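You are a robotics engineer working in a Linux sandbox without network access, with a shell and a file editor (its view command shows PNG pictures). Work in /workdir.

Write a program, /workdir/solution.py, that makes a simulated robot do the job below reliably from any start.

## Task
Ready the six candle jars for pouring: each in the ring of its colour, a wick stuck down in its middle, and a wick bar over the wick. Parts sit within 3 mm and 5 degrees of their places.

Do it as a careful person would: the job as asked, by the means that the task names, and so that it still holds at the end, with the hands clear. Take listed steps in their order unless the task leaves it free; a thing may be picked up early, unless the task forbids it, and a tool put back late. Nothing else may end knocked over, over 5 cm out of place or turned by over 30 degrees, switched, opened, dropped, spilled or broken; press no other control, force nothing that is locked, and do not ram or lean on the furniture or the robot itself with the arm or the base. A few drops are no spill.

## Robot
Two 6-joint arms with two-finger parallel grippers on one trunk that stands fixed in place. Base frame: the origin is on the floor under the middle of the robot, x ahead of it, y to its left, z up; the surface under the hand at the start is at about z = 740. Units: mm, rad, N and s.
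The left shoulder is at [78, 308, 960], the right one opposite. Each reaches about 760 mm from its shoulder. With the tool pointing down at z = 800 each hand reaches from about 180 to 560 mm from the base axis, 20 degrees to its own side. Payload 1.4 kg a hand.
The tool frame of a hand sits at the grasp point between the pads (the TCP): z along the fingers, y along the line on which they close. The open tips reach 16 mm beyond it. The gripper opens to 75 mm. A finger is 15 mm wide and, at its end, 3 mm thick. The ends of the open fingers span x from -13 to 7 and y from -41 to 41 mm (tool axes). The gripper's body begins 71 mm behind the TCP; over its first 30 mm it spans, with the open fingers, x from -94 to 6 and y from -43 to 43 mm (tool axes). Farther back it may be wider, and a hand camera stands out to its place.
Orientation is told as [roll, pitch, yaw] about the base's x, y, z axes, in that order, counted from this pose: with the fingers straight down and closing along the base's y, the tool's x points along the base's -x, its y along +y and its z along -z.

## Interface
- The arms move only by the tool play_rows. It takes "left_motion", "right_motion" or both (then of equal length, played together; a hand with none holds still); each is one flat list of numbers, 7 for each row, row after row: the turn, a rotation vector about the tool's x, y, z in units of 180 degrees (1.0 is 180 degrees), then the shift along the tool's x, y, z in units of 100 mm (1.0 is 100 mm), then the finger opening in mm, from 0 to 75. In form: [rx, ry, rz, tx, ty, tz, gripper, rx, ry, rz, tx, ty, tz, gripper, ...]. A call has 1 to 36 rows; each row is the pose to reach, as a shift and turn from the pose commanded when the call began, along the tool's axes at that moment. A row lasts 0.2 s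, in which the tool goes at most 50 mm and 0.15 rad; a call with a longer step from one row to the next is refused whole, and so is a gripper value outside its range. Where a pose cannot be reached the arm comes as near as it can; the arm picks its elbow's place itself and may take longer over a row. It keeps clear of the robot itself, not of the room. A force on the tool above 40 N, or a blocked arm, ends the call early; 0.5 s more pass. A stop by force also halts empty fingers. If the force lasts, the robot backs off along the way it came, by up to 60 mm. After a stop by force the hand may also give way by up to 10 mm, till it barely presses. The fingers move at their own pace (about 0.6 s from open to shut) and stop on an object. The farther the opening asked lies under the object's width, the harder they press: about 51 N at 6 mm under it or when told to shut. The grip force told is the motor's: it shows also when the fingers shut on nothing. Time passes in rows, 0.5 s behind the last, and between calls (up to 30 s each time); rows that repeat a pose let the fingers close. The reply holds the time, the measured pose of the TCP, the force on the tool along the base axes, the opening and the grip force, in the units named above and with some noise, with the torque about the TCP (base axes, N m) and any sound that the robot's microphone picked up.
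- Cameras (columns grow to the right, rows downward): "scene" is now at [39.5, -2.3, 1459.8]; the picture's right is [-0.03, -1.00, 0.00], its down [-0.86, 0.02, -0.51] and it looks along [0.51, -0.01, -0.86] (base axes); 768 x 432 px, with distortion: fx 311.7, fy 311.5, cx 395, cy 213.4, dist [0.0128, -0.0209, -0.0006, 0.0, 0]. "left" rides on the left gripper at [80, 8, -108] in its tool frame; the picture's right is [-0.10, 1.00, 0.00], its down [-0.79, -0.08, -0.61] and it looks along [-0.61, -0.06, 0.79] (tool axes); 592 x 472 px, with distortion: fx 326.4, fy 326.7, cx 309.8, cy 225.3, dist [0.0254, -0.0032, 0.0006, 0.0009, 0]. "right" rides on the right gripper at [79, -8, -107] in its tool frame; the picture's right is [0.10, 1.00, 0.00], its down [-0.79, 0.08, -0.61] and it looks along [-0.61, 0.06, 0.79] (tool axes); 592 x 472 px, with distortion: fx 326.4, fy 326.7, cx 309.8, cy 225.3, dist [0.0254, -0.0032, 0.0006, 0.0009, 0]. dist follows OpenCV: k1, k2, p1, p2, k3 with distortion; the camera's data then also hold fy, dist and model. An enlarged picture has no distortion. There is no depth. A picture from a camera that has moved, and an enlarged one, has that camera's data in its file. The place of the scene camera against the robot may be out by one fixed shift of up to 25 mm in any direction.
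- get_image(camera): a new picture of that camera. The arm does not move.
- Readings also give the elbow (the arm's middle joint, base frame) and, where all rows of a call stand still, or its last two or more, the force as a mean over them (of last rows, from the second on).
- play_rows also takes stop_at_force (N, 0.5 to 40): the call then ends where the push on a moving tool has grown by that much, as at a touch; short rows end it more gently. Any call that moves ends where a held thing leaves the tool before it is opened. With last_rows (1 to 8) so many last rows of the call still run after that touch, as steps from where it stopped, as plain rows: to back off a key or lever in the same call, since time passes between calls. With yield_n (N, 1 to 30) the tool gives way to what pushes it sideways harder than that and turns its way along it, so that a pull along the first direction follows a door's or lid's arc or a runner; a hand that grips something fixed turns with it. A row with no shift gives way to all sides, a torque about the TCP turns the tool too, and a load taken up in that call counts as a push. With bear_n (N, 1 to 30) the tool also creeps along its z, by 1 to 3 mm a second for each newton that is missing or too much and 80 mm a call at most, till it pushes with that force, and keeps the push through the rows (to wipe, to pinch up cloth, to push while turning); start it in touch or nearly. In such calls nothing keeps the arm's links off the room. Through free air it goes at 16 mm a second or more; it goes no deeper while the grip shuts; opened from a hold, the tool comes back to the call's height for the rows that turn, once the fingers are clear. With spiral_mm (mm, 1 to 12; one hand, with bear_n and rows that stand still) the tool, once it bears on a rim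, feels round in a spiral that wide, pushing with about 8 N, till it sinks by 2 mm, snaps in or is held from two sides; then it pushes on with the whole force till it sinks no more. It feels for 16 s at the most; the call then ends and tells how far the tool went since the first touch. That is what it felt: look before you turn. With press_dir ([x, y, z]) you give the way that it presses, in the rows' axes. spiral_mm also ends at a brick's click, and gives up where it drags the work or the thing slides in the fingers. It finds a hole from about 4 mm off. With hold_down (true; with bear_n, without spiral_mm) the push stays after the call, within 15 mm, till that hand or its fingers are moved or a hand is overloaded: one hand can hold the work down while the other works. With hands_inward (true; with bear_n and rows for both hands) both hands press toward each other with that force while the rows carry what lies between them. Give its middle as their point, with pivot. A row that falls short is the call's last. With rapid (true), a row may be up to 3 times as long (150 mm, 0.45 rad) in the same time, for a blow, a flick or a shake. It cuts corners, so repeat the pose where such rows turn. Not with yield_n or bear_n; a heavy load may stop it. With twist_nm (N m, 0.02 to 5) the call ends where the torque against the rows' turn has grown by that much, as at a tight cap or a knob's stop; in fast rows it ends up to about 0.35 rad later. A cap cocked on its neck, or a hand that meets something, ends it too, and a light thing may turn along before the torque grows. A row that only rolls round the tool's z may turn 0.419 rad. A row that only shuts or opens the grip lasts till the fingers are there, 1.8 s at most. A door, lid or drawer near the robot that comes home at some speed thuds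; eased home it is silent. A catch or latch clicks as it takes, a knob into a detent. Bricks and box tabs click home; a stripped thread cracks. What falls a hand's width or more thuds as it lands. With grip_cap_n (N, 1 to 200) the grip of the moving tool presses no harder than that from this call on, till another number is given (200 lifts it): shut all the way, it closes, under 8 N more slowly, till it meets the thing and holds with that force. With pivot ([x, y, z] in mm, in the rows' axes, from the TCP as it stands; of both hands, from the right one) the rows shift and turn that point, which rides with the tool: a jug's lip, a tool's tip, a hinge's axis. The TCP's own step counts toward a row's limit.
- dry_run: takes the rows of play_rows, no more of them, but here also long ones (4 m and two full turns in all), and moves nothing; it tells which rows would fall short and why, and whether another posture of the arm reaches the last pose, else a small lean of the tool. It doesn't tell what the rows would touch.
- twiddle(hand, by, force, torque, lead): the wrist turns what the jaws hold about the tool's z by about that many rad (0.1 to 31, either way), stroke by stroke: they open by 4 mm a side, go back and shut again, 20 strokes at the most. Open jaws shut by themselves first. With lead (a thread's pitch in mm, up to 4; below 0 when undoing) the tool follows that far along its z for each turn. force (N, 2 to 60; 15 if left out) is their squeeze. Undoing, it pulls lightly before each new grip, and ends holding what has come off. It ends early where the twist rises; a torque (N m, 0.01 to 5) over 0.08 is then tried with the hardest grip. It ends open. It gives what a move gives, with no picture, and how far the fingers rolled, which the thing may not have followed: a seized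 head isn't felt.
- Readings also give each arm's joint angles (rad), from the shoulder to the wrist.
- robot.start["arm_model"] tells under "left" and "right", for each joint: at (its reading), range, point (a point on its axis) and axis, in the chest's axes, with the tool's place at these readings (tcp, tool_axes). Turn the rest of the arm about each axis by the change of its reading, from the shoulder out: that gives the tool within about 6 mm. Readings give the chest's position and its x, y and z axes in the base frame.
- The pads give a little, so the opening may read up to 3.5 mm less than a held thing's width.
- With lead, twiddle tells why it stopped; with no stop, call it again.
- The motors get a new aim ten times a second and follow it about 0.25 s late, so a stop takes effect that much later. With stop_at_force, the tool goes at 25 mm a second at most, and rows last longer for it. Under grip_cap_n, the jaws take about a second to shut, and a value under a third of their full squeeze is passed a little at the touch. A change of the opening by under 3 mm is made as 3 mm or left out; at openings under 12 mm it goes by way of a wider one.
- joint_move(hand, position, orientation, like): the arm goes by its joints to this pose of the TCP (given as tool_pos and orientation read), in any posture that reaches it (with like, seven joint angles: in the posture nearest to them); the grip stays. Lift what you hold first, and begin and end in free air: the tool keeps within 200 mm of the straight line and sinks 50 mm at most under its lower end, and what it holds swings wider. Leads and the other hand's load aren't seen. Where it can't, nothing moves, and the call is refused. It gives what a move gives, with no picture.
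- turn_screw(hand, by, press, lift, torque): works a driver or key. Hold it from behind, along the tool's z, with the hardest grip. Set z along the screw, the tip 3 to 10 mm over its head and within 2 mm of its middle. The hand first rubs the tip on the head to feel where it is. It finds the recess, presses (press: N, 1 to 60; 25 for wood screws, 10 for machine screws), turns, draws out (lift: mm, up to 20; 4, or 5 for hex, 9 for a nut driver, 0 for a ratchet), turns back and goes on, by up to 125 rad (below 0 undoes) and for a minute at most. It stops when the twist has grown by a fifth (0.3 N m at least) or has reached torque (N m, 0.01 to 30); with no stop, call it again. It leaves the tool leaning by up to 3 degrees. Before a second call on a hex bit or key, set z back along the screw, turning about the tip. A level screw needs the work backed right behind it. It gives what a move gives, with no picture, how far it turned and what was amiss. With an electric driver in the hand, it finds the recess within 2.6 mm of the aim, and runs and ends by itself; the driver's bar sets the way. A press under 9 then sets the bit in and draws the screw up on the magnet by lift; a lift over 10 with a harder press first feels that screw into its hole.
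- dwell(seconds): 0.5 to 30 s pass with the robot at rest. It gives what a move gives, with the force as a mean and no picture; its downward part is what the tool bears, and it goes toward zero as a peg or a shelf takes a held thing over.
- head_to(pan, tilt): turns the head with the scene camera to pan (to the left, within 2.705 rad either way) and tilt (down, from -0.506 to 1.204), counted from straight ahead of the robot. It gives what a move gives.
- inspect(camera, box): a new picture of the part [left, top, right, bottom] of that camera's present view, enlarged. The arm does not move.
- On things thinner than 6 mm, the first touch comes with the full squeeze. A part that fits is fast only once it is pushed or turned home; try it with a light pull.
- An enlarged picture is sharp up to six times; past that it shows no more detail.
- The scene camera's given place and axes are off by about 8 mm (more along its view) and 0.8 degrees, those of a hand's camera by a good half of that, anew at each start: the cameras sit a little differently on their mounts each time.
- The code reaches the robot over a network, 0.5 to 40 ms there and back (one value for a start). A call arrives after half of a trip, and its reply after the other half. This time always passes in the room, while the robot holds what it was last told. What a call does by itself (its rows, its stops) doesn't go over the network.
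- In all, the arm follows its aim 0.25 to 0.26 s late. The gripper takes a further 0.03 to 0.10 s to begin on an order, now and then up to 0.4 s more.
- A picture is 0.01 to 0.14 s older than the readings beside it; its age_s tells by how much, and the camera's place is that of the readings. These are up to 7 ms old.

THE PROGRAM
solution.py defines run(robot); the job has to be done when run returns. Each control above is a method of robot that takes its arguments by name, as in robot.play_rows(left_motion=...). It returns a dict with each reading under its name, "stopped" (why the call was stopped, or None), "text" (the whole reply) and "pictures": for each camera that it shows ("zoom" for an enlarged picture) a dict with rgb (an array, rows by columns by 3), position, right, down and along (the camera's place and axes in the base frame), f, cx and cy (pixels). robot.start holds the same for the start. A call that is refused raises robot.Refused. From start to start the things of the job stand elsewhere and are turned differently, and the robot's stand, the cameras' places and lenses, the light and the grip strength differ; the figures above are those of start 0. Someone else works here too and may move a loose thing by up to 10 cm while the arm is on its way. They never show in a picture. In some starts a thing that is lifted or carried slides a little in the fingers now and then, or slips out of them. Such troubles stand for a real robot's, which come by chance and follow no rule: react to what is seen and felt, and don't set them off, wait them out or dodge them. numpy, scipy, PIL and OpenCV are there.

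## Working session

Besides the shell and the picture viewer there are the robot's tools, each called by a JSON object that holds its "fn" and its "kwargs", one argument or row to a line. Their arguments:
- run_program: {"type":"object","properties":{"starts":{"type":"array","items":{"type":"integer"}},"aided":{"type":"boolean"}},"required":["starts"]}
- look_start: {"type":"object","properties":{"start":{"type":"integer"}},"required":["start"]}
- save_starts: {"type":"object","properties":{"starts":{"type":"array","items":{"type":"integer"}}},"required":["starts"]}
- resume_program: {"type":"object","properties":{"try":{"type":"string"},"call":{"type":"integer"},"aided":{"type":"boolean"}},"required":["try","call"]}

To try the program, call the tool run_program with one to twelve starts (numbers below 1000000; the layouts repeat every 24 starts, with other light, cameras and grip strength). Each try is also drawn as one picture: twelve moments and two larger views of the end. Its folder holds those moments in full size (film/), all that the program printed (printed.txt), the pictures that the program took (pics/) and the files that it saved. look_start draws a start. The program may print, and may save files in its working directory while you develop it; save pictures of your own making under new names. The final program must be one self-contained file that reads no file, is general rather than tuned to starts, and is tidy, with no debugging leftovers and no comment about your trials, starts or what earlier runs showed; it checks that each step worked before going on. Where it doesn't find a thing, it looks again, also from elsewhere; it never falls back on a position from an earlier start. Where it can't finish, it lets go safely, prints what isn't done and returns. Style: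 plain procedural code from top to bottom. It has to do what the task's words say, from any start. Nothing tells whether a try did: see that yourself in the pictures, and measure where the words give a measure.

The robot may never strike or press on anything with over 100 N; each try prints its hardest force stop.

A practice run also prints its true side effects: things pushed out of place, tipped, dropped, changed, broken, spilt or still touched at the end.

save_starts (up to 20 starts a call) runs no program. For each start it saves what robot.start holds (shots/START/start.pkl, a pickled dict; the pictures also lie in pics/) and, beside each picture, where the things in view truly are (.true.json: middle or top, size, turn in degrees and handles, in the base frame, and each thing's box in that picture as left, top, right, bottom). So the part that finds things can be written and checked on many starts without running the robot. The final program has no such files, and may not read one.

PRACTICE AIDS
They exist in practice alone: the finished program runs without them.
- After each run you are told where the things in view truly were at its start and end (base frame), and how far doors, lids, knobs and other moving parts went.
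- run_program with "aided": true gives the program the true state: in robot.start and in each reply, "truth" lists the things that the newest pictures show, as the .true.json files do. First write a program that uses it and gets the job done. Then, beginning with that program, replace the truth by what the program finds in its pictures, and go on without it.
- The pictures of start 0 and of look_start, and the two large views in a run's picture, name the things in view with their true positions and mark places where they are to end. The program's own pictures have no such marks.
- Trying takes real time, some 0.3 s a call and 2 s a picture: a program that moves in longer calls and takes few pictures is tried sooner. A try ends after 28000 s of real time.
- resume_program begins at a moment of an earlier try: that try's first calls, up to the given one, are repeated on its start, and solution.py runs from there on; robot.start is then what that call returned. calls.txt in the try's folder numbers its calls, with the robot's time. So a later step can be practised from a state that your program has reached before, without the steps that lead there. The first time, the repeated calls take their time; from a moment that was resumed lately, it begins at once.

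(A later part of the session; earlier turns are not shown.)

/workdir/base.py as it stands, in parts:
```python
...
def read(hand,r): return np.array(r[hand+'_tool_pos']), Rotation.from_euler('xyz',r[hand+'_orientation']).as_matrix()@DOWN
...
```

```bash
cd /workdir && cat src/e_scene.py src/f_plan.py
```

```text
# ---------------------------------------------------------------- finding things on the table

KINDS = ("jar", "wick", "bar")
HEIGHT = {"jar": JAR_HEIGHT, "wick": WICK_HEIGHT, "bar": BAR_HEIGHT}
SEAT_HEIGHT = {"jar": -POCKET_DEPTH, "wick": JAR_FLOOR - POCKET_DEPTH, "bar": JAR_HEIGHT - POCKET_DEPTH - BOSS_HEIGHT}
LEAST_SUPPORT = {"jar": 0.5, "wick": 0.6, "bar": 0.6}
LEAST_APART = {"jar": 50.0, "wick": 15.0, "bar": 15.0}
SEAT_LEEWAY = {"jar": ((2, 2, 1.5), (1, 1, 0)), "wick": ((2, 2, 0.5), (0.5, 0.5, 0)), "bar": ((2, 2, 1.5), (2, 2, 5))}
SHIFT_ALLOWED, TURN_ALLOWED = 3.0, 5 * DEG
TALL = 1100.0


def seat(scene, kind, ring):
    """The pose in which a part is to end; a bar lies along the board's long side."""
    return scene.board @ pose(RINGS[ring] + SEAT_HEIGHT[kind] * EZ, rz(np.pi / 2))


def middle(thing):
    return apply(thing.pose, [0, 0, HEIGHT[thing.kind] / 2])


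def floors(scene):
    """What parts can rest on, besides the table."""
    return [column(scene.board, BOARD_TOP, BOARD_HALF)] + [column(T, CARD_TOP, CARD_HALF) for T in scene.cards]


def grounded(scene, places):
    """These places, set down on what lies under them."""
    tops = np.where(plan_distances(floors(scene), places) == 0, np.array(floors(scene))[:, -1:], TABLE)
    return np.c_[places[:, :2], tops.max(0)]


def scene_view(scene, picture):
    view = make_view(picture)
    view.camera = view.given @ scene.camera_error
    log_view(view, ("scene", pack(picture), view.camera))  # DEV
    return view


def zoom_on(scene, points):
    """An enlarged view from the scene camera that takes in these points."""
    full = np.array(scene.overview.masked.shape[::-1])
    pixels = project(scene.overview, points)
    size = full * np.clip(np.max(np.ptp(pixels, axis=0) / full), 1 / 6, 0.9)
    low = np.clip((pixels.min(0) + pixels.max(0) - size) / 2, 0, full - size - 1)
    box = [int(v) for v in (*low, *(low + size))]
    return scene_view(scene, scene.robot.inspect(camera="scene", box=box)["pictures"]["zoom"])


def tint(scene, colours):
    """Colours without their brightness and the camera's cast: red against green, and yellow against blue."""
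    r, g, b = np.moveaxis(np.log(colours + 4) - np.log(scene.grey), -1, 0)
    return np.stack([(r - g) / 1.4, (r + g - 2 * b) / 2.4], -1)


def colours_at(view, points):
    return sample(view.rgb, project(view, points))


def tint_at(scene, view, points):
    return np.median(tint(scene, colours_at(view, points)), axis=0)


def find_board(scene):
    """Finds the board, which fixes the world, and the scene camera's true place against it."""
    for pan in (0.0, 0.25, -0.25):
        scene.robot.head_to(pan=pan, tilt=0.98)
        scene.camera_error = pose()
        view = scene.overview = scene_view(scene, scene.robot.get_image(camera="scene")["pictures"]["scene"])
        places, turns = grid((350, -400), (700, 400), 4.0, BOARD_TOP), [rz(yaw * DEG) for yaw in (-6, 0, 6)]
        rough = best_matches(view, "board", places, turns, 1)[0]
        rough = fit(view, "board", rough, leeway((4, 4, 10), (0, 0, 4 * DEG))).pose
        scene.board = shifted(rough, (BOARD_TOP - rough[2, 3]) * EZ)
        close = zoom_on(scene, apply(rough, block(BOARD_HALF + 10, 0, 0)))
        seen = fit(close, "board", rough, swivel(close, rough, 5.0, 0.7 * DEG))
        if seen.support > 0.7:
            scene.camera_error = inv(close.given) @ scene.board @ inv(seen.pose) @ close.given
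            view.camera, close.camera = view.given @ scene.camera_error, close.given @ scene.camera_error
            table = apply(scene.board, grid((-280, -400), (200, 400), 10.0, TABLE - BOARD_TOP))
            scene.grey = np.median(colours_at(view, table), axis=0)
            band = circle((RING_OUTER + POCKET_RADIUS) / 2, 0, 24)
            scene.ring_tints = np.array([tint_at(scene, close, apply(scene.board, band + ring)) for ring in RINGS])
            return
    raise Trouble("the board was not found")


def find_poster(scene):
    """The poster, as an obstacle: the foot of the large light patch behind the board."""
    low = scene.board[:2, 3] + [BOARD_HALF[0] + 20, -450]
    places = grid(low, low + [280, 900], 2.0, TABLE)
    light = colours_at(scene.overview, places.reshape(-1, len(np.unique(places[:, 0])), 3)).min(2)
    mask = cv2.morphologyEx(np.uint8(light > np.percentile(light, [25, 95]).mean()), cv2.MORPH_CLOSE, np.ones((3, 3)))
    cv2.drawContours(mask, cv2.findContours(mask, cv2.RETR_EXTERNAL, cv2.CHAIN_APPROX_SIMPLE)[0], -1, 1, -1)
    mask = cv2.morphologyEx(mask, cv2.MORPH_OPEN, cv2.getStructuringElement(cv2.MORPH_ELLIPSE, (15, 15)))
    patches = cv2.findContours(mask, cv2.RETR_EXTERNAL, cv2.CHAIN_APPROX_SIMPLE)[0]
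    if not patches:
        return []
    corners = low + 2.0 * cv2.convexHull(max(patches, key=cv2.contourArea))[:, 0] - scene.overview.camera[:2, 3]
    sides = np.roll(corners, 1, axis=0) - corners
    front = sides[np.argmax(np.abs(sides[:, 1]) * (corners[:, 0] < corners[:, 0].min() + 60))]
    axes = pose(scene.overview.camera[:3, 3], rz(wrap(heading(front) - np.pi / 2, np.pi)))
    x, y = (corners @ axes[:2, :2]).T
    y *= x.min() / x
    return [column(axes @ pose([x.min() + 100, (y.min() + y.max()) / 2, 0]), TALL, (100, np.ptp(y) / 2 + 10))]


def find_card(scene, views):
    """The card on which the wicks stand: where it last was, else anywhere."""
    guesses = scene.cards
    for afresh in (False, True):
        if afresh:
            places = grid((200, -650), (700, 650), 5.0, CARD_TOP)
            shade = tint(scene, colours_at(scene.overview, places))
            places = places[(shade[:, 1] - shade[:, 0] > 0.06) & (plan_distances(floors(scene)[:1], places)[0] > 50)]
            guesses = best_matches(scene.overview, "card", places, [rz(yaw * DEG) for yaw in range(0, 180, 4)], 2)
        for seen in (fit(view, "card", T, leeway((3, 3, 0), (0, 0, 2 * DEG))) for T in guesses for view in views):
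            if seen.support * seen.count > 110:
                return [seen.pose]
    return []


def best_matches(view, kind, places, turns, count):
    """The poses, apart from each other, at which a view looks most like this shape."""
    if len(places) == 0:
        return []
    scores = scan(view, kind, turns, places)
    best, found = scores.max(0), []
    for _ in range(count):
        k = best.argmax()
        found.append(pose(places[k], turns[scores[:, k].argmax()]))
        best[np.linalg.norm(places - places[k], axis=1) < 20] = -1
    return found


def candidates(scene, view, kind):
    """Where upright things of this kind may stand."""
    places = grounded(scene, grid((150, -760), (820, 760), 3.0, 0.0))
    mark = {"jar": [JAR_BORE, 0, JAR_HEIGHT], "wick": [0, 0, 10], "bar": [0, 0, BAR_HEIGHT]}[kind]
    busy = cv2.GaussianBlur(np.hypot(view.edges[..., 0], view.edges[..., 1]), (0, 0), 3)
    busy *= 1 - covering(view, scene.things)
    places = places[np.concatenate([sample(busy, project(view, part + mark)) for part in np.array_split(places, 8)]) > 0.22]
    if scene.poster:
        places = places[plan_distances(scene.poster, places)[0] > 0]
    return best_matches(view, kind, places, [rz(yaw * DEG) for yaw in range(0, 180, 10 if kind == "bar" else 180)], 10)


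def covering(view, things):
    return cover(view, [apply(thing.pose, piece) for thing in things for piece in PIECES[thing.kind]], 2)


def in_front(view, things, T):
    """Mask of those things that are nearer to the camera than T, seen from above."""
    def distance(place):
        return np.linalg.norm((place - view.camera)[:2, 3])
    return covering(view, [thing for thing in things if distance(thing.pose) < distance(T) - 15])


def stands_out(view, T, hidden):
    """Whether a wick at T shows as a line that differs alike from what is on either side of it."""
    points, tangents = straight_edge(10 * EZ, WICK_HEIGHT * EZ)
    points = apply(T, points)
    across = 2.4 * WICK_RADIUS * unit(np.cross(T[:3, 2], T[:3, 3] - view.camera[:3, 3]))
    left, centre, right = (colours_at(view, points + side * across) for side in (-1, 0, 1))
    shown = sample(hidden, project(view, points)) == 0
    return shown.any() and np.mean(((centre - left) * (centre - right)).sum(1)[shown] > view.noise ** 2) > 0.5


def recognise(scene, view, kind, T, spread, hidden):
    """The thing of this kind that the view shows near T, or None."""
    seen = fit(view, kind, T, spread, hidden)
    thing = SimpleNamespace(kind=kind, pose=seen.pose, ring=None, good=None, rings=range(len(RINGS)),
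                            merit=seen.support ** 2 * np.sqrt(seen.count))
    thing.support = seen.support  # DEV
    if seen.count < 20 or seen.support < LEAST_SUPPORT[kind]:
        return None
    if kind == "jar":
        shade = tint_at(scene, view, apply(seen.pose, circle((JAR_RADIUS + JAR_BORE) / 2, JAR_HEIGHT, 32)))
        hues = unit(scene.ring_tints)
        thing.rings = np.flatnonzero(hues @ hues[np.argmax(hues @ shade)] > 0.9)
        return thing if np.linalg.norm(shade) > 0.06 else None
    if kind == "bar":
        shade = tint_at(scene, view, apply(seen.pose, [[x, 0, BAR_HEIGHT] for x in (-30, -20, 20, 30)]))
        return thing if shade[1] - shade[0] > 0.04 and shade[0] > -0.1 else None
    return thing if stands_out(view, seen.pose, hidden | view.masked) else None


def jar_wall(view, T):
    """Mask of what a jar hides of its inside."""
    mouth = cover(view, [apply(T, circle(JAR_BORE - 2, JAR_HEIGHT, 24))], 0)
    return cover(view, [apply(T, PIECES["jar"][0])], 0) & (1 - mouth)


def pocket_edge(view, T):
    """Mask of where the board hides the foot of a seated jar."""
    mouth = cover(view, [apply(T, circle(POCKET_RADIUS, POCKET_DEPTH, 24))], 0)
    return cover(view, [apply(T, circle(POCKET_RADIUS, 0, 24))], 2) & (1 - mouth)


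def of_kind(scene, kind):
    return [thing for thing in scene.things if thing.kind == kind]


def seated(scene, kind, ring):
    return next((thing for thing in of_kind(scene, kind) if thing.ring == ring), None)


def see_seat(scene, view, kind, ring, hidden=0):
    """The pose in which a view shows a part at or near its seat, or None."""
    shape, T = kind, seat(scene, kind, ring)
    jar, bar = seated(scene, "jar", ring), seated(scene, "bar", ring)
    hidden = hidden | in_front(view, scene.things, T)
    if kind == "jar":
        hidden |= covering(view, [bar] if bar else []) | pocket_edge(view, T)
    elif kind == "wick" and bar:
        shape = "wick end"
    elif kind == "wick":
        hidden |= jar_wall(view, jar.pose if jar else seat(scene, "jar", ring))
    shift, turn = SEAT_LEEWAY[kind]
    seen = fit(view, shape, T, leeway(shift, np.array(turn) * DEG), hidden)
    note("seat", view, shape, T, seen.pose, seen.support, seen.count, ring)  # DEV
    return seen.pose if seen.support >= LEAST_SUPPORT[kind] else None


def misfit(kind, T, goal):
    """How far a part is from its goal, as a share of what the job allows."""
    step = step_to(goal, T)
    turn = wrap(heading(T[:3, 0]) - heading(goal[:3, 0]), np.pi) if kind == "bar" else 0.0
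    return max(np.linalg.norm(step[:3]) / SHIFT_ALLOWED, np.hypot(lean(T), turn) / TURN_ALLOWED)


def review_seats(scene, view):
    """Puts in doubt those seated parts that the view does not show in their places."""
    for thing in scene.things:
        if thing.good:
            seen = see_seat(scene, view, thing.kind, thing.ring)
            if seen is None or misfit(thing.kind, seen, thing.pose) > 1:
                thing.good = None


def add_best(scene, kind, found):
    """Adds the most convincing of these finds, each only once, up to six of the kind."""
    for thing in sorted(filter(None, found), key=lambda thing: -thing.merit):
        same = of_kind(scene, kind)
        if len(same) < len(RINGS) and all(np.linalg.norm(middle(thing) - middle(other)) > LEAST_APART[kind] for other in same):
            scene.things.append(thing)


def in_view(view, kind, T):
    pixels = project(view, apply(T, np.vstack(PIECES[kind])))
    return bool(np.all(pixels > 3) and np.all(pixels < np.array(view.masked.shape[::-1]) - 3))


def add_loose(scene, views, earlier):
    """Adds the upright things that these views show: first where they last were, then anywhere."""
    for kind in KINDS:
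        spread = leeway((2.5, 2.5, 0), (0, 0, 4 * DEG * (kind == "bar")))
        known = [thing.pose for thing in earlier if thing.kind == kind and thing.ring is None]
        for afresh in (False, True):
            if len(of_kind(scene, kind)) < len(RINGS):
                add_best(scene, kind, [recognise(scene, view, kind, T, spread, in_front(view, scene.things, T))
                                       for view in views for T in (candidates(scene, view, kind) if afresh else known)
                                       if in_view(view, kind, T)])


def survey(scene):
    """Looks the whole table over with the scene camera; the arms are parked."""
    earlier, scene.things = scene.things, [thing for thing in scene.things if thing.ring is not None]
    if scene.things:
        review_seats(scene, zoom_on(scene, apply(scene.board, block(BOARD_HALF, 0, 85))))
    halves = [block((275, 290), TABLE, TABLE + 50) + [500, scene.board[1, 3] + y, 0] for y in (250, -230)]
    views = [zoom_on(scene, half) for half in halves]
    scene.cards = find_card(scene, views)
    add_loose(scene, views, earlier)


# ---------------------------------------------------------------- planning
# A hold tells how a hand has a part: how far the fingers are tilted, and for a bar how far off its
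# middle they are. A stance is a pose of the tool for picking up or setting down with such a hold.

TILTS = np.array([5, 15, 25, 33, 40, 46, 51, 56, 62]) * DEG
GRIP_HEIGHT = {"jar": 42.0, "wick": 70.0, "bar": 19.5}
THICKNESS = {"jar": 2 * JAR_FLANK[1], "wick": 2 * WICK_RADIUS, "bar": 2 * BAR_HALF[1]}
PICK_OPENING = {"jar": OPEN, "wick": 28.0, "bar": 38.0}
RELEASE_OPENING = {"jar": 68.0, "wick": 16.0, "bar": 27.0}
PICK_LIFT = {"jar": 48.0, "wick": 42.0, "bar": 42.0}
PLACE_LIFT = {"jar": 45.0, "wick": 64.0, "bar": 44.0}
DETOUR = {"jar": 15.0, "wick": 60.0, "bar": 15.0}
SAFE_GAP = 14.0


def is_done(scene, kind, ring):
    return any(thing.ring == ring and thing.good for thing in of_kind(scene, kind))


def room(scene):
    """The fixed obstacles. Beyond the things of the job there may be walls, so that counts as blocked."""
    y = [thing.pose[1, 3] for thing in scene.things]
    left, right = max(y + [330]) + 120, min(y + [-330]) - 120
    far = max([thing.pose[0, 3] for thing in scene.things] + [760]) + 65
    walls = [column(pose([500, side, 0]), TALL, (500, 100)) for side in (left + 100, right - 100)]
    return floors(scene) + scene.poster + walls + [column(pose([far + 100, 0, 0]), TALL, (100, 1000))]


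def obstacles(scene, without=None):
    return room(scene) + [c for thing in scene.things if thing is not without for c in columns_of(thing.kind, thing.pose)]


def elbow_bend(q):
    return q[2] - STRAIGHT


def strain(q):
    """How awkward a posture is: a nearly straight arm and a bent wrist make the tool unsteady."""
    return max(0.0, 42 - elbow_bend(q) / DEG) ** 2 / 50 + (q[4] / 0.6) ** 2 + (q[5] / 1.3) ** 2


def stance_cost(arm, tool, lift, widths, columns):
    """The cost of coming straight down to this pose with the fingers at these widths; infinite if that won't do."""
    q, above = joints_for(arm, tool), joints_for(arm, shifted(tool, lift * EZ))
    if not (within_limits(q, 0.1) and within_limits(above, 0.1)):
        return np.inf
    body = apply(tool, hand_skin(arm.hand, widths[0])[1])
    body_gap = min(clearance(columns, body), body[:, 2].min() - TABLE)
    if body_gap < 5:
        return np.inf
    finger_gap = min(clearance(columns, apply(tool, hand_skin(arm.hand, width)[0]), 10.0) for width in widths)
    if finger_gap < 2.5:
        return np.inf
    return (strain(q) + strain(above)) / 2 + (20 - body_gap) ** 2 / 16 + (10 - finger_gap) ** 2 / 10


def ways_round(arm, kind, T, purpose):
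    """The ways in which the hand can stand at a part: offset along it, yaw, roll, and what that costs."""
    outward = heading(T[:3, 3] - shoulder(arm.hand))
    if kind != "bar":
        return [(0, outward + swing * DEG, 0, 0) for swing in (0, 15, -15, 30, -30, 50, -50, 70, -70, 90, -90)]
    along = outward + wrap(heading(T[:3, 0]) - outward, np.pi)
    if purpose == "turn":
        return [(0, along + askew * DEG, 0, 0) for askew in (55, -55, 40, -40, 25, -25)]
    ends = (along, along - np.copysign(np.pi, along - outward))
    if purpose == "pick":
        return [(offset, yaw, 0, (offset / 12) ** 2) for offset in (4, 12, 20) for yaw in ends]
    return [(offset, yaw, np.copysign(roll, wrap(outward - yaw)) * DEG, (roll / 3.5) ** 2)
            for offset in (4, 12, 20) for yaw in ends for roll in (0, 4, 7, 10, 12, 14)]


def stances(arm, kind, T, purpose, columns, setbacks):
    """For each hold, the best stance in which this arm can pick, place or turn a part at T."""
    lift = (PLACE_LIFT if purpose == "place" else PICK_LIFT)[kind]
    opening = {"pick": PICK_OPENING[kind], "place": RELEASE_OPENING[kind], "turn": OPEN}[purpose]
    best = {}
    for offset, yaw, roll, extra in ways_round(arm, kind, T, purpose):
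        for tilt in TILTS:
            part = pose(T[:3, 3], rz(yaw) @ rx(roll))
            tool = part @ pose([-offset, 0, GRIP_HEIGHT[kind]], tool_axes(0, tilt))
            tried = sum(np.abs(tool - other)[:3, 3].max() < 12 and np.abs(tool - other)[:3, :3].max() < 0.2 for other in setbacks)
            hold, least = (arm.hand, tilt, offset), extra + (tilt / 0.5) ** 2 + 6 * tried
            bound = best[hold].cost if hold in best else np.inf
            if least + strain(joints_for(arm, tool)) < bound:
                cost = least + stance_cost(arm, tool, lift, (opening, THICKNESS[kind]), columns)
                if cost < bound:
                    best[hold] = SimpleNamespace(arm=arm, part=part, tool=tool, lift=lift, opening=opening, cost=cost)
    return best


def all_stances(scene, kind, T, purpose, without):
    columns = np.array(obstacles(scene, without))
    return {hold: stance for arm in scene.arms
            for hold, stance in stances(arm, kind, T, purpose, columns, scene.setbacks).items()}


def cheapest(options):
    return min(filter(None, options), key=lambda option: option.cost, default=None)


def carry(thing, picks, places, ring=None, extra=0.0):
    """The best way to take a thing from one of these stances to another with the same hold."""
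    return cheapest(SimpleNamespace(thing=thing, pick=picks[hold], place=places[hold], ring=ring,
                                    cost=picks[hold].cost + places[hold].cost + extra) for hold in picks if hold in places)


def free_spots(scene, thing):
    """Places on the bare table, with room around them, that both arms reach well."""
    places = grid((270, -200), (440, 201), 20.0, TABLE)
    gaps = plan_distances(obstacles(scene, thing), places).min(0)
    order = np.argsort(np.linalg.norm(places[:, :2] - [350, 0], axis=1) - 3 * np.minimum(gaps, 80))
    spots = []
    for place in places[order][gaps[order] > 45]:
        if all(np.linalg.norm(place - other) > 70 for other in spots):
            spots.append(place)
    return [pose(place) for place in spots[:4]]


def carry_by_stages(scene, thing, picks, places):
    """The first half of a carry that sets the thing down on the way, to take it anew."""
    options = []
    for spot in free_spots(scene, thing):
        there = all_stances(scene, thing.kind, spot, "pick", thing)
        onward = carry(thing, there, places)
        options.append(onward and carry(thing, picks, there, extra=onward.cost + DETOUR[thing.kind]))
    return cheapest(options)


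def pinch_round(scene, thing):
    """Fingers that close askew on a bar turn it their way; that brings one that lies crosswise within reach."""
    stance = cheapest(all_stances(scene, "bar", thing.pose, "turn", thing).values())
    return stance and SimpleNamespace(thing=thing, pick=stance, place=None, ring=None, cost=stance.cost + 40)


def next_move(scene, kind):
    """The best move toward seating one more part of this kind, the far row first; None if there is none."""
    below = KINDS[:KINDS.index(kind)]
    rings = [ring for ring in range(len(RINGS)) if not is_done(scene, kind, ring) and all(is_done(scene, k, ring) for k in below)]
    things = [thing for thing in of_kind(scene, kind) if not thing.good] if rings else []
    picks = [all_stances(scene, kind, thing.pose, "pick", thing) for thing in things]
    options = []
    for ring in sorted(rings, key=lambda ring: -RINGS[ring, 0]):
        there = seated(scene, kind, ring)
        places = all_stances(scene, kind, seat(scene, kind, ring), "place", there)
        suited = [(thing, stances) for thing, stances in zip(things, picks)
                  if thing is there or (not there and thing.ring is None and ring in thing.rings)]
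        move = cheapest(carry(thing, stances, places, ring) for thing, stances in suited)
        if places and (move is None or move.cost > 30):
            nearest = sorted((pair for pair in suited if pair[1]), key=lambda pair: cheapest(pair[1].values()).cost)[:1]
            move = cheapest([move] + [carry_by_stages(scene, thing, stances, places) for thing, stances in nearest])
        if places and kind == "bar" and (move is None or move.cost > 60):
            move = cheapest([move] + [pinch_round(scene, thing) for thing, _ in suited if thing.ring is None])
        if move and not any(np.linalg.norm(other[:2, 3] - seat(scene, kind, ring)[:2, 3]) < 30 for other in scene.setbacks[-2:]):
            return move
        options.append(move)
    return cheapest(options)


def raised(q, angle):
    """The posture with the shoulder raised, and the wrist keeping the tool's tilt as far as it can."""
    return np.clip(q + [0, -angle, 0, angle, 0, 0], Q_MIN, Q_MAX - 0.02)


def route(arm, goal, columns, load=np.zeros((0, 3))):
    """A joint path to goal, no higher than it must be to keep the hand and its load clear."""
    points, options = np.vstack([*hand_skin(arm.hand, arm.grip), load]), []

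    def gaps(a, b):
        count = int(np.abs(b - a).max() / 0.02) + 2
        for q in np.linspace(a, b, count):
            placed = apply(tool_pose(arm, q), points)
            yield min(clearance(columns, placed, SAFE_GAP), placed[:, 2].min() - TABLE)

    ends = [next(gaps(q, q)) for q in (arm.q, goal)]
    for height in np.arange(0, 330, 25):
        tops = [raised(q, max(0.0, TABLE + 50 + height - tool_pose(arm, q)[2, 3]) / 400) for q in (arm.q, goal)]
        path = [arm.q, *tops, goal]
        needs = (ends[0] - 2, SAFE_GAP, ends[1] - 2)
        short = 0.0
        for a, b, need in zip(path, path[1:], needs):
            short = max(short, need - min(gaps(a, b)))
        options.append((short, height, path[1:]))
        if short <= 0:
            break
    return min(options, key=lambda option: option[:2])[2]
```

```bash
cd /workdir && cat src/g_hands.py src/h_job.py; cat devtools.py devrun.py build.py
```

```text
# ---------------------------------------------------------------- picking up and setting down
# While a part is held, arm.hold is its pose in the tool's axes.

TCP = np.zeros(3)
PRESS = 10.0


def travel(scene, arm, goal, load=None):
    """Takes the hand, with the thing that it holds, to a posture in free air."""
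    points = apply(arm.hold, part_skin(load.kind)) if load else np.zeros((0, 3))
    follow(arm, [[q] for q in route(arm, goal, np.array(obstacles(scene, load)), points)])


def park(scene, arm):
    if np.abs(arm.q - parked(arm)).max() > 0.1:
        travel(scene, arm, parked(arm))
        synchronise(arm)


def slide(arm, tool, pace=0.5, free=True):
    follow(arm, [straight(arm, tool_pose(arm), tool)], pace, free)


def rise(arm, height):
    slide(arm, shifted(tool_pose(arm), height * EZ), free=False)


def held_pose(arm):
    return tool_pose(arm) @ arm.hold


def holds(arm, kind):
    return THICKNESS[kind] - 4.5 < arm.width < THICKNESS[kind] + 3 and arm.width > 0.8


def check_grip(arm, kind):
    if not holds(arm, kind):
        raise Trouble("the fingers do not hold the %s" % kind)


def hover_over(scene, stance):
    """Takes the open hand to a stance's height above it, and gives the view from there."""
    stance.arm.grip = stance.opening
    travel(scene, stance.arm, joints_for(stance.arm, shifted(stance.tool, stance.lift * EZ)))
    return look(stance.arm)


def reach_for(scene, thing, stance):
    """Brings the open fingers round a thing, and moves the stance to where the thing is found."""
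    arm, kind = stance.arm, thing.kind
    view = hover_over(scene, stance)
    if thing.ring is None:
        spread = leeway((3, 3, 0.7), (0, 0, 3 * DEG * (kind == "bar")))
        seen = recognise(scene, view, kind, thing.pose, spread, in_front(view, scene.things, thing.pose))
        note("pick", view, kind, thing.pose, seen and seen.pose, seen and seen.support)  # DEV
        if seen is None:
            raise Trouble("the %s is not where it was" % kind)
        change, thing.pose = seen.pose @ inv(thing.pose), seen.pose
        stance.tool, stance.part = change @ stance.tool, change @ stance.part
    slide(arm, shifted(stance.tool, 7 * EZ))
    aim(arm, TCP, stance.tool[:3, 3], 1.0)
    sink(arm, TCP, stance.tool[2, 3])
    miss = tool_pose(arm)[:3, 3] - stance.tool[:3, 3]
    note("reached", None, miss)  # DEV
    if miss[2] > 3:
        sink(arm, TCP, stance.tool[2, 3])
    if tool_pose(arm)[2, 3] > stance.tool[2, 3] + 5:
        raise Trouble("the fingers do not get down to the %s" % kind)


def pick_up(scene, thing, stance):
    arm = stance.arm
    reach_for(scene, thing, stance)
    set_grip(arm, 0)
    check_grip(arm, thing.kind)
    offset = apply(inv(tool_pose(arm)), stance.part[:3, 3])
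    note("grip", None, thing.kind, offset, arm.width)  # DEV
    arm.hold, thing.ring = pose(offset * [1, 0, 1], (inv(stance.tool) @ stance.part)[:3, :3]), None
    rise(arm, stance.lift)
    check_grip(arm, thing.kind)


def pinch(scene, thing, stance):
    """Closes the fingers on a bar and opens them again, which turns it their way."""
    reach_for(scene, thing, stance)
    set_grip(stance.arm, 0)
    note("pinch", None, stance.arm.width)  # DEV
    thing.pose = stance.part
    let_go(stance.arm, stance.arm.width + 15, stance.lift)


def let_go(arm, opening, lift):
    set_grip(arm, min(opening, OPEN))
    arm.hold = None
    rise(arm, lift)


def see_load(arm, kind):
    """Takes a picture and corrects the hold by it; the part may have slid and swung between the pads."""
    check_grip(arm, kind)
    view = look(arm)
    swing = np.r_[np.cross(view.tool[:3, 1], view.tool[:3, :3] @ arm.hold[:3, 3]), view.tool[:3, 1]]
    fits = []
    for slip in (1.0, 4.0):
        spread = np.c_[leeway((slip, 1.2, slip), (0.7 * DEG, 0, 0.7 * DEG), view.tool[:3, :3]), swing * 1.2 * slip * DEG]
        fits.append(fit(view, kind, view.tool @ arm.hold, spread))
        note("held", view, kind, view.tool @ arm.hold, fits[-1].pose, fits[-1].support, fits[-1].count)  # DEV
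    seen = fits[1] if fits[1].support > fits[0].support + 0.07 else fits[0]
    if seen.support < 0.45:
        raise Trouble("the %s is not seen in the hand" % kind)
    arm.hold = inv(view.tool) @ seen.pose
    view.masked |= cover(view, [apply(seen.pose, piece) for piece in PIECES[kind]])
    return view


def see_ring(scene, view, ring):
    """Where the hand's camera finds the seat for a jar."""
    hidden = covering(view, [thing for thing in scene.things if thing.ring is not None])
    seen = fit(view, "board", scene.board, swivel(view, scene.board, 0.8, 0.2 * DEG), hidden)
    note("board", view, "board", scene.board, seen.pose, seen.support, seen.count)  # DEV
    return pose(apply(seen.pose if seen.support > 0.6 else scene.board, RINGS[ring] - POCKET_DEPTH * EZ))


def see_goal(scene, view, kind, ring):
    """Where the hand's camera finds the seat for a part: in the ring, or in or on the jar that stands there."""
    if kind == "jar":
        return see_ring(scene, view, ring)
    jar = see_seat(scene, view, "jar", ring)
    if jar is None:
        raise Trouble("the jar is not seen in its ring")
    centre = apply(jar, JAR_HEIGHT * EZ) + (SEAT_HEIGHT[kind] - SEAT_HEIGHT["jar"] - JAR_HEIGHT) * EZ
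    return pose(centre, seat(scene, kind, ring)[:3, :3])


def bring(arm, stance, place, pace=0.5):
    """Takes the held part straight to a place, turned as planned."""
    slide(arm, pose(place, stance.part[:3, :3]) @ inv(arm.hold), pace)


def carry_over(scene, thing, stance, aside=0.0):
    part = shifted(stance.part, stance.lift * EZ + aside * stance.part[:3, 1])
    travel(scene, stance.arm, joints_for(stance.arm, part @ inv(stance.arm.hold)), thing)


def lower(arm, goal, depth, tolerance):
    """Lowers the held part's foot through goal and on by depth, and gives how far above goal it ends."""
    foot = arm.hold[:3, 3]
    miss = aim(arm, foot, goal, tolerance)
    note("aimed", None, miss, held_pose(arm)[:3, 3] - goal)  # DEV
    sink(arm, foot, goal[2] - depth)
    note("sunk", None, held_pose(arm)[:3, 3] - goal, lean(held_pose(arm)) / DEG)  # DEV
    return held_pose(arm)[2, 3] - goal[2]


def set_down(scene, thing, stance):
    """Sets the held thing down on the table or the card."""
    arm = stance.arm
    carry_over(scene, thing, stance)
    bring(arm, stance, stance.part[:3, 3] + 8 * EZ)
    lower(arm, stance.part[:3, 3], 1.5, 2.0)
    thing.pose = stance.part
    let_go(arm, RELEASE_OPENING[thing.kind], stance.lift)


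def place_jar(scene, stance, ring):
    arm = stance.arm
    goal = see_goal(scene, see_load(arm, "jar"), "jar", ring)[:3, 3]
    for _ in range(3):
        bring(arm, stance, goal + (POCKET_DEPTH + 8) * EZ)
        goal = see_goal(scene, see_load(arm, "jar"), "jar", ring)[:3, 3]
        lower(arm, goal + (POCKET_DEPTH - 2) * EZ, 2.0, 0.7)
        glide(arm, arm.hold[:3, 3], goal - 1.5 * EZ)
        note("down", None, held_pose(arm)[:3, 3] - goal, lean(held_pose(arm)) / DEG)  # DEV
        if held_pose(arm)[2, 3] < goal[2] + POCKET_DEPTH / 2:
            return
    raise Trouble("the jar does not go into its ring")


def press(arm, point, force):
    """Pushes straight down through a point that rests on something, then eases off."""
    rest = arm.q + arm.bias
    pushing = rest + point_rates(arm, point).T @ (-force * EZ) / 1000 / STIFFNESS
    play(arm, list(np.linspace(arm.command, pushing, 7)[1:]) + [pushing] * 5)
    felt = arm.force[2]
    note("press", None, held_pose(arm)[:3, 3], arm.force)  # DEV
    play(arm, list(np.linspace(pushing, rest + 0.15 * (pushing - rest), 5)[1:]))
    note("eased", None, held_pose(arm)[:3, 3], arm.force)  # DEV
    return felt


def place_wick(scene, stance, ring):
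    arm = stance.arm
    goal = see_goal(scene, see_load(arm, "wick"), "wick", ring)[:3, 3]
    bring(arm, stance, goal + 8 * EZ)
    lower(arm, goal, 2.5, 0.6)
    if press(arm, arm.hold[:3, 3], PRESS) < PRESS / 2:
        raise Trouble("the wick was not pressed down")


def place_bar(scene, stance, ring):
    arm = stance.arm
    view = see_load(arm, "bar")
    goal, wick = see_goal(scene, view, "bar", ring)[:3, 3], see_seat(scene, view, "wick", ring)
    if wick is None:
        seated(scene, "wick", ring).good = None
        raise Trouble("the wick is not seen in its jar")
    tip = apply(wick, WICK_HEIGHT * EZ)
    slot = BAR_HEIGHT / 2 * (stance.part[:3, 2] * [1, 1, 0])
    bring(arm, stance, tip - slot + 7 * EZ)
    lower(arm, tip - slot / 2, 5.0, 0.7)
    bring(arm, stance, goal - slot + 10 * EZ, 0.25)
    if held_pose(arm)[2, 3] > goal[2] + 20:
        raise Trouble("the bar does not go over the wick")
    goal = see_goal(scene, see_load(arm, "bar"), "bar", ring)[:3, 3]
    lower(arm, goal - slot / 3 + 3 * EZ, 3.0, 0.6)


def check_seat(scene, view, thing):
    """Settles by a view from the hand whether a part sits well, sits amiss, or is not at its seat at all."""
    seen = see_seat(scene, view, thing.kind, thing.ring)
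    if seen is None:
        scene.things.remove(thing)
        raise Trouble("the %s is not seen at its place" % thing.kind)
    thing.pose = seen
    off = misfit(thing.kind, seen, see_goal(scene, view, thing.kind, thing.ring))
    note("CHECK", None, thing.kind, thing.ring, off)  # DEV
    thing.good = off < 0.85


def place(scene, thing, stance, ring):
    """Seats the held thing and looks whether it sits well."""
    arm, kind = stance.arm, thing.kind
    carry_over(scene, thing, stance, np.copysign(20.0, stance.part[0, 0] - stance.part[0, 1]) * (kind == "bar"))
    {"jar": place_jar, "wick": place_wick, "bar": place_bar}[kind](scene, stance, ring)
    thing.pose, thing.ring, thing.good = seat(scene, kind, ring), ring, None
    let_go(arm, stance.opening, stance.lift)
    check_seat(scene, look(arm), thing)


# ---------------------------------------------------------------- the job

MOST_MOVES = 60


def set_up(robot):
    """Gets the arms out of the way, finds the board, and calibrates both arms against it."""
    scene = SimpleNamespace(robot=robot, arms=[make_arm(robot, hand) for hand in SIDE], things=[], cards=[], setbacks=[])
    for arm in scene.arms:
        synchronise(arm)
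        follow(arm, [[parked(arm)]])
    find_board(scene)
    scene.poster = find_poster(scene)
    for arm in scene.arms:
        calibrate_arm(arm, scene.board)
    return scene


def back_off(scene, move):
    """After a setback: puts what the hand still holds back where it was, or else just clears away."""
    arm, thing = move.pick.arm, move.thing
    try:
        if arm.hold is not None and holds(arm, thing.kind):
            rise(arm, max(5.0, BOARD_TOP + WICK_HEIGHT + 8 - held_pose(arm)[2, 3]))
            set_down(scene, thing, move.pick)
            return
    except Trouble as trouble:
        print("While putting the %s back: %s." % (thing.kind, trouble))
    let_go(arm, arm.width + 14, 45.0)


def make_move(scene, move):
    note("MOVE", None, move.thing.kind, move.thing.pose, move.ring, move.pick.arm.hand, move.cost, move.pick.tool, move.place and move.place.tool)  # DEV
    stance = move.pick
    try:
        if move.place is None:
            pinch(scene, move.thing, stance)
            return
        pick_up(scene, move.thing, stance)
        stance = move.place
        if move.ring is None:
            set_down(scene, move.thing, stance)
        else:
            place(scene, move.thing, stance, move.ring)
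    except Trouble as trouble:
        print("Setback: %s." % trouble)
        note("SETBACK", None, trouble)  # DEV
        scene.setbacks.append(stance.tool)
        back_off(scene, move)


def look_at_seat(scene, thing):
    """Checks a seated part that is in doubt with a hand's camera."""
    stance = cheapest(all_stances(scene, thing.kind, thing.pose, "place", thing).values())
    note("DOUBT", None, thing.kind, thing.ring)  # DEV
    if stance is None:
        thing.good = True
        return
    try:
        check_seat(scene, hover_over(scene, stance), thing)
    except Trouble as trouble:
        print("Setback: %s." % trouble)
        note("SETBACK", None, trouble)  # DEV
        scene.setbacks.append(stance.tool)
    park(scene, stance.arm)


def undone(scene):
    return [(kind, ring) for kind in KINDS for ring in range(len(RINGS)) if not is_done(scene, kind, ring)]


def work(scene):
    for _ in range(MOST_MOVES):
        for arm in scene.arms:
            park(scene, arm)
        survey(scene)
        note("SURVEY", None, [sum(t.ring is None for t in of_kind(scene, k)) for k in KINDS], "%.0f s" % time.process_time())  # DEV
        LOG.append(("things", pickle.dumps([scene.things, scene.board, scene.cards, scene.poster, [a.calibration for a in scene.arms]])))  # DEV
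        for thing in [thing for thing in scene.things if thing.ring is not None and thing.good is None]:
            look_at_seat(scene, thing)
        if not undone(scene):
            return
        move = next(filter(None, (next_move(scene, kind) for kind in KINDS)), None)
        if move is None:
            return
        make_move(scene, move)


def run(robot):
    scene = set_up(robot)
    work(scene)
    for kind, ring in undone(scene):
        print("Not done: the %s of ring %d." % (kind, ring + 1))
def brief(x):
    if isinstance(x, np.ndarray) and x.shape == (4, 4): return '%s/%.1f/%.1f' % (x[:3, 3].round(1), heading(x[:3, 0]) / DEG, lean(x) / DEG)
    if isinstance(x, (float, np.floating)): return '%.2f' % x
    return str(x)
VIEWS = []
def pack(picture):
    p = dict(picture); p['rgb'] = cv2.imencode('.jpg', np.asarray(p['rgb']), [cv2.IMWRITE_JPEG_QUALITY, 96, cv2.IMWRITE_JPEG_SAMPLING_FACTOR, cv2.IMWRITE_JPEG_SAMPLING_FACTOR_444])[1]
    return p
def log_view(view, entry):
    view.number = len(VIEWS); VIEWS.append(0); LOG.append(entry)
NOTES_FILE = 'notes.txt'
def note(what, view, *values):
    number = getattr(view, 'number', None)
    LOG.append(('note', what, number, values))
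    now = next((e[2] for e in reversed(LOG) if e[0] == 'play'), 0)
    print('%6.1f' % now, what, '#%d' % number if number is not None else '', *map(brief, values), file=open(NOTES_FILE, 'a'))
def save_log():
    pickle.dump(LOG, open('log.pkl', 'wb'))
plain_run = run
def run(robot):
    cv2.setNumThreads(1)
    try:
        plain_run(robot)
    except Exception:
        import traceback; print(traceback.format_exc())
    save_log()
import sys,glob,re
src=''.join(open(f).read() for f in sorted(glob.glob('/workdir/src/[a-z]_*.py')))
extra=sys.argv[1] if len(sys.argv)>1 else None
if extra=='final':
    src=''.join(l for l in src.splitlines(True) if not l.rstrip().endswith('# DEV')).rstrip()+'\n'
else:
    src+='\nLOG=[]\nimport pickle,time\nnp.set_printoptions(precision=2,suppress=True,linewidth=190)\n'+open('/workdir/devtools.py').read()+open('/workdir/'+(extra or 'devrun.py')).read()
open('/workdir/solution.py','w').write(src); compile(src,'solution.py','exec'); print(len(src.splitlines()),'lines')
```

```bash
cd /workdir && cat > lint.py <<'EOF'
import symtable,sys,builtins,ast
src=open('solution.py').read()
top=symtable.symtable(src,'s','exec')
defined={s.get_name() for s in top.get_symbols() if s.is_assigned() or s.is_imported() or s.is_namespace()}|set(dir(builtins))
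used=set()
def walk(t):
    for s in t.get_symbols():
        if s.is_global() and s.is_referenced():
            used.add(s.get_name())
            if s.get_name() not in defined: print('undefined',s.get_name(),'in',t.get_name())
        if t.get_type()=='function' and s.is_local() and not s.is_referenced() and s.get_name()!='_' and not any(s.get_name() in [x.get_name() for x in c.get_symbols()] for c in t.get_children()): print('unused local',s.get_name(),'in',t.get_name())
    for c in t.get_children(): walk(c)
walk(top)
used|={n.id for n in ast.walk(ast.parse(src)) if isinstance(n,ast.Name) and isinstance(n.ctx,ast.Load)}
print('unused:',sorted(s.get_name() for s in top.get_symbols() if s.get_name() not in used))
print('long lines:',[i+1 for i,l in enumerate(src.splitlines()) if len(l)>125])
EOF
python3 build.py final && python3 lint.py; python3 build.py; cat dev.py
```

```text
1525 lines
unused local half in block
unused local low in block
unused local high in block
unused local width in hand_pieces
unused local profile in hand_pieces
unused local side in hand_pieces
unused local low in flanks
unused local high in flanks
unused local spacing in flanks
unused local spread in flanks
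unused local eye in block_edges
unused local .0 in genexpr
unused local .0 in genexpr
unused local hand in eased
unused local marks in eased
unused local arm in straight
unused local subset in trim
unused local calibration in residuals
unused local band in find_board
unused local .0 in genexpr
unused local mark in candidates
unused local busy in candidates
unused local T in in_front
unused local distance in in_front
unused local tangents in stands_out
unused local .0 in genexpr
unused local kind in of_kind
unused local .0 in genexpr
unused local .0 in genexpr
unused local spread in add_loose
unused local known in add_loose
unused local afresh in add_loose
unused local .0 in genexpr
unused local without in obstacles
unused local .0 in genexpr
unused local ends in ways_round
unused local .0 in genexpr
unused local kind in all_stances
unused local T in all_stances
unused local purpose in all_stances
unused local columns in all_stances
unused local .0 in genexpr
unused local .0 in genexpr
unused local below in next_move
unused local .0 in genexpr
unused local .0 in genexpr
unused local .0 in genexpr
unused local .0 in genexpr
unused local miss in lower
unused local scene in undone
unused local .0 in genexpr
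unused: ['EX', 'EY', 'run']
long lines: [993, 1105, 1162, 1177]
1578 lines
import glob,json,pickle,time,sys,os
def source(): return ''.join(open(f).read() for f in sorted(glob.glob('/workdir/src/[a-z]_*.py')))
exec(compile(source(),'sol','exec'))
np.set_printoptions(precision=2,suppress=True,linewidth=190)
def loadpic(path):
    p=json.load(open(path+'.json')); p['rgb']=cv2.imread(path+'.png')[:,:,::-1].copy(); return p
def draw(view,items,scale=2,crop=None,raw=None):
    im=(view.rgb if raw is None else raw).clip(0,255).astype(np.uint8)[:,:,::-1].copy()
    im[view.masked>0]=im[view.masked>0]//2+np.uint8([60,0,0])
    im=cv2.resize(im,None,fx=scale,fy=scale,interpolation=cv2.INTER_CUBIC); allp=[]
    for it in items:
        kind,T=it[:2]; hid=view.masked if len(it)<3 or it[2] is None else view.masked|it[2]
        l,t=visible_outline(view,kind,T,hid)
        if not len(l): continue
        px,n=image_outline(view,apply(T,l),t@T[:3,:3].T); o=edge_offsets(view,px,n,1.5); allp.append(px)
        for p,k in zip((px+.5)*scale-.5,o): cv2.circle(im,tuple(int(v*16) for v in p),20,(0,255,0) if abs(k)<1 else (0,0,255),-1,cv2.LINE_AA,4)
    if crop and allp:
        a=np.vstack(allp); lo=np.maximum(0,(a.min(0)-crop)*scale).astype(int); hi=((a.max(0)+crop)*scale).astype(int); im=im[lo[1]:hi[1],lo[0]:hi[0]]
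    return im
def sheet(ims,out,cols,w,h=None):
    h=h or int(w*.8); cells=[]
    for im in ims:
        lab=None
        if isinstance(im,tuple): im,lab=im
        s=min(w/im.shape[1],h/im.shape[0]); m=cv2.resize(im,None,fx=s,fy=s,interpolation=cv2.INTER_AREA)[:h,:w]
        c=np.zeros((h,w,3),np.uint8); c[:m.shape[0],:m.shape[1]]=m
        if lab: cv2.putText(c,lab,(3,14),0,.5,(0,0,0),3); cv2.putText(c,lab,(3,14),0,.5,(0,255,255),1)
        cells.append(c)
    while len(cells)%cols: cells.append(np.zeros((h,w,3),np.uint8))
    cv2.imwrite(out,np.vstack([np.hstack(cells[i:i+cols]) for i in range(0,len(cells),cols)]))
LOG=[]
def truth(start):
    T={}
    for k in (start%24,start%24+24):
        for f in glob.glob(f'/workdir/shots/{k}/pics/*.true.json'):
            for t in json.load(open(f))['things']: T[(t['name'],tuple(t['centre']))]=t
    return list(T.values())

exec(open('/workdir/devtools.py').read())
NOTES_FILE='/dev/null'
def load(run):
    return pickle.load(open(glob.glob(f'/workdir/runs/{run}*/log.pkl' if not os.path.exists(f'/workdir/runs/{run}') else f'/workdir/runs/{run}/log.pkl')[0],'rb'))
def unpack(p):
    return dict(p,rgb=cv2.imdecode(p['rgb'],1))
def views_of(L): return [e for e in L if e[0] in ('look','scene')]
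def get_view(e):
    if e[0]=='scene':
        p=unpack(e[1]); v=make_view(p); v.camera=e[2]
    else:
        p=unpack(e[2]); v=make_view(p); v.camera,v.tool=e[4],e[5]; v.masked=cover(v,[apply(v.tool,x) for x in hand_pieces(e[1],e[6])[:3]])
    v.raw=p['rgb']; return v
def pictures(L,ids,crop=None,scale=2,marks=True):
    V=views_of(L); ims=[]
    for i in ids:
        v=get_view(V[i]); items=[(e[3][0],e[3][2]) for e in L if e[0]=='note' and e[2]==i and len(e[3])>2 and e[3][2] is not None]
        if not marks: v.masked[:]=0; items=[]
        im=draw(v,items,scale,crop,raw=v.raw); ims.append((im[::-1,::-1] if V[i][0]=='look' else im,str(i)))
    return ims
def show(run,ids,cols=3,w=520,h=None,crop=None,out='v/a.png',**k):
    sheet(pictures(load(run),ids,crop,**k),out,cols,w,h)
```

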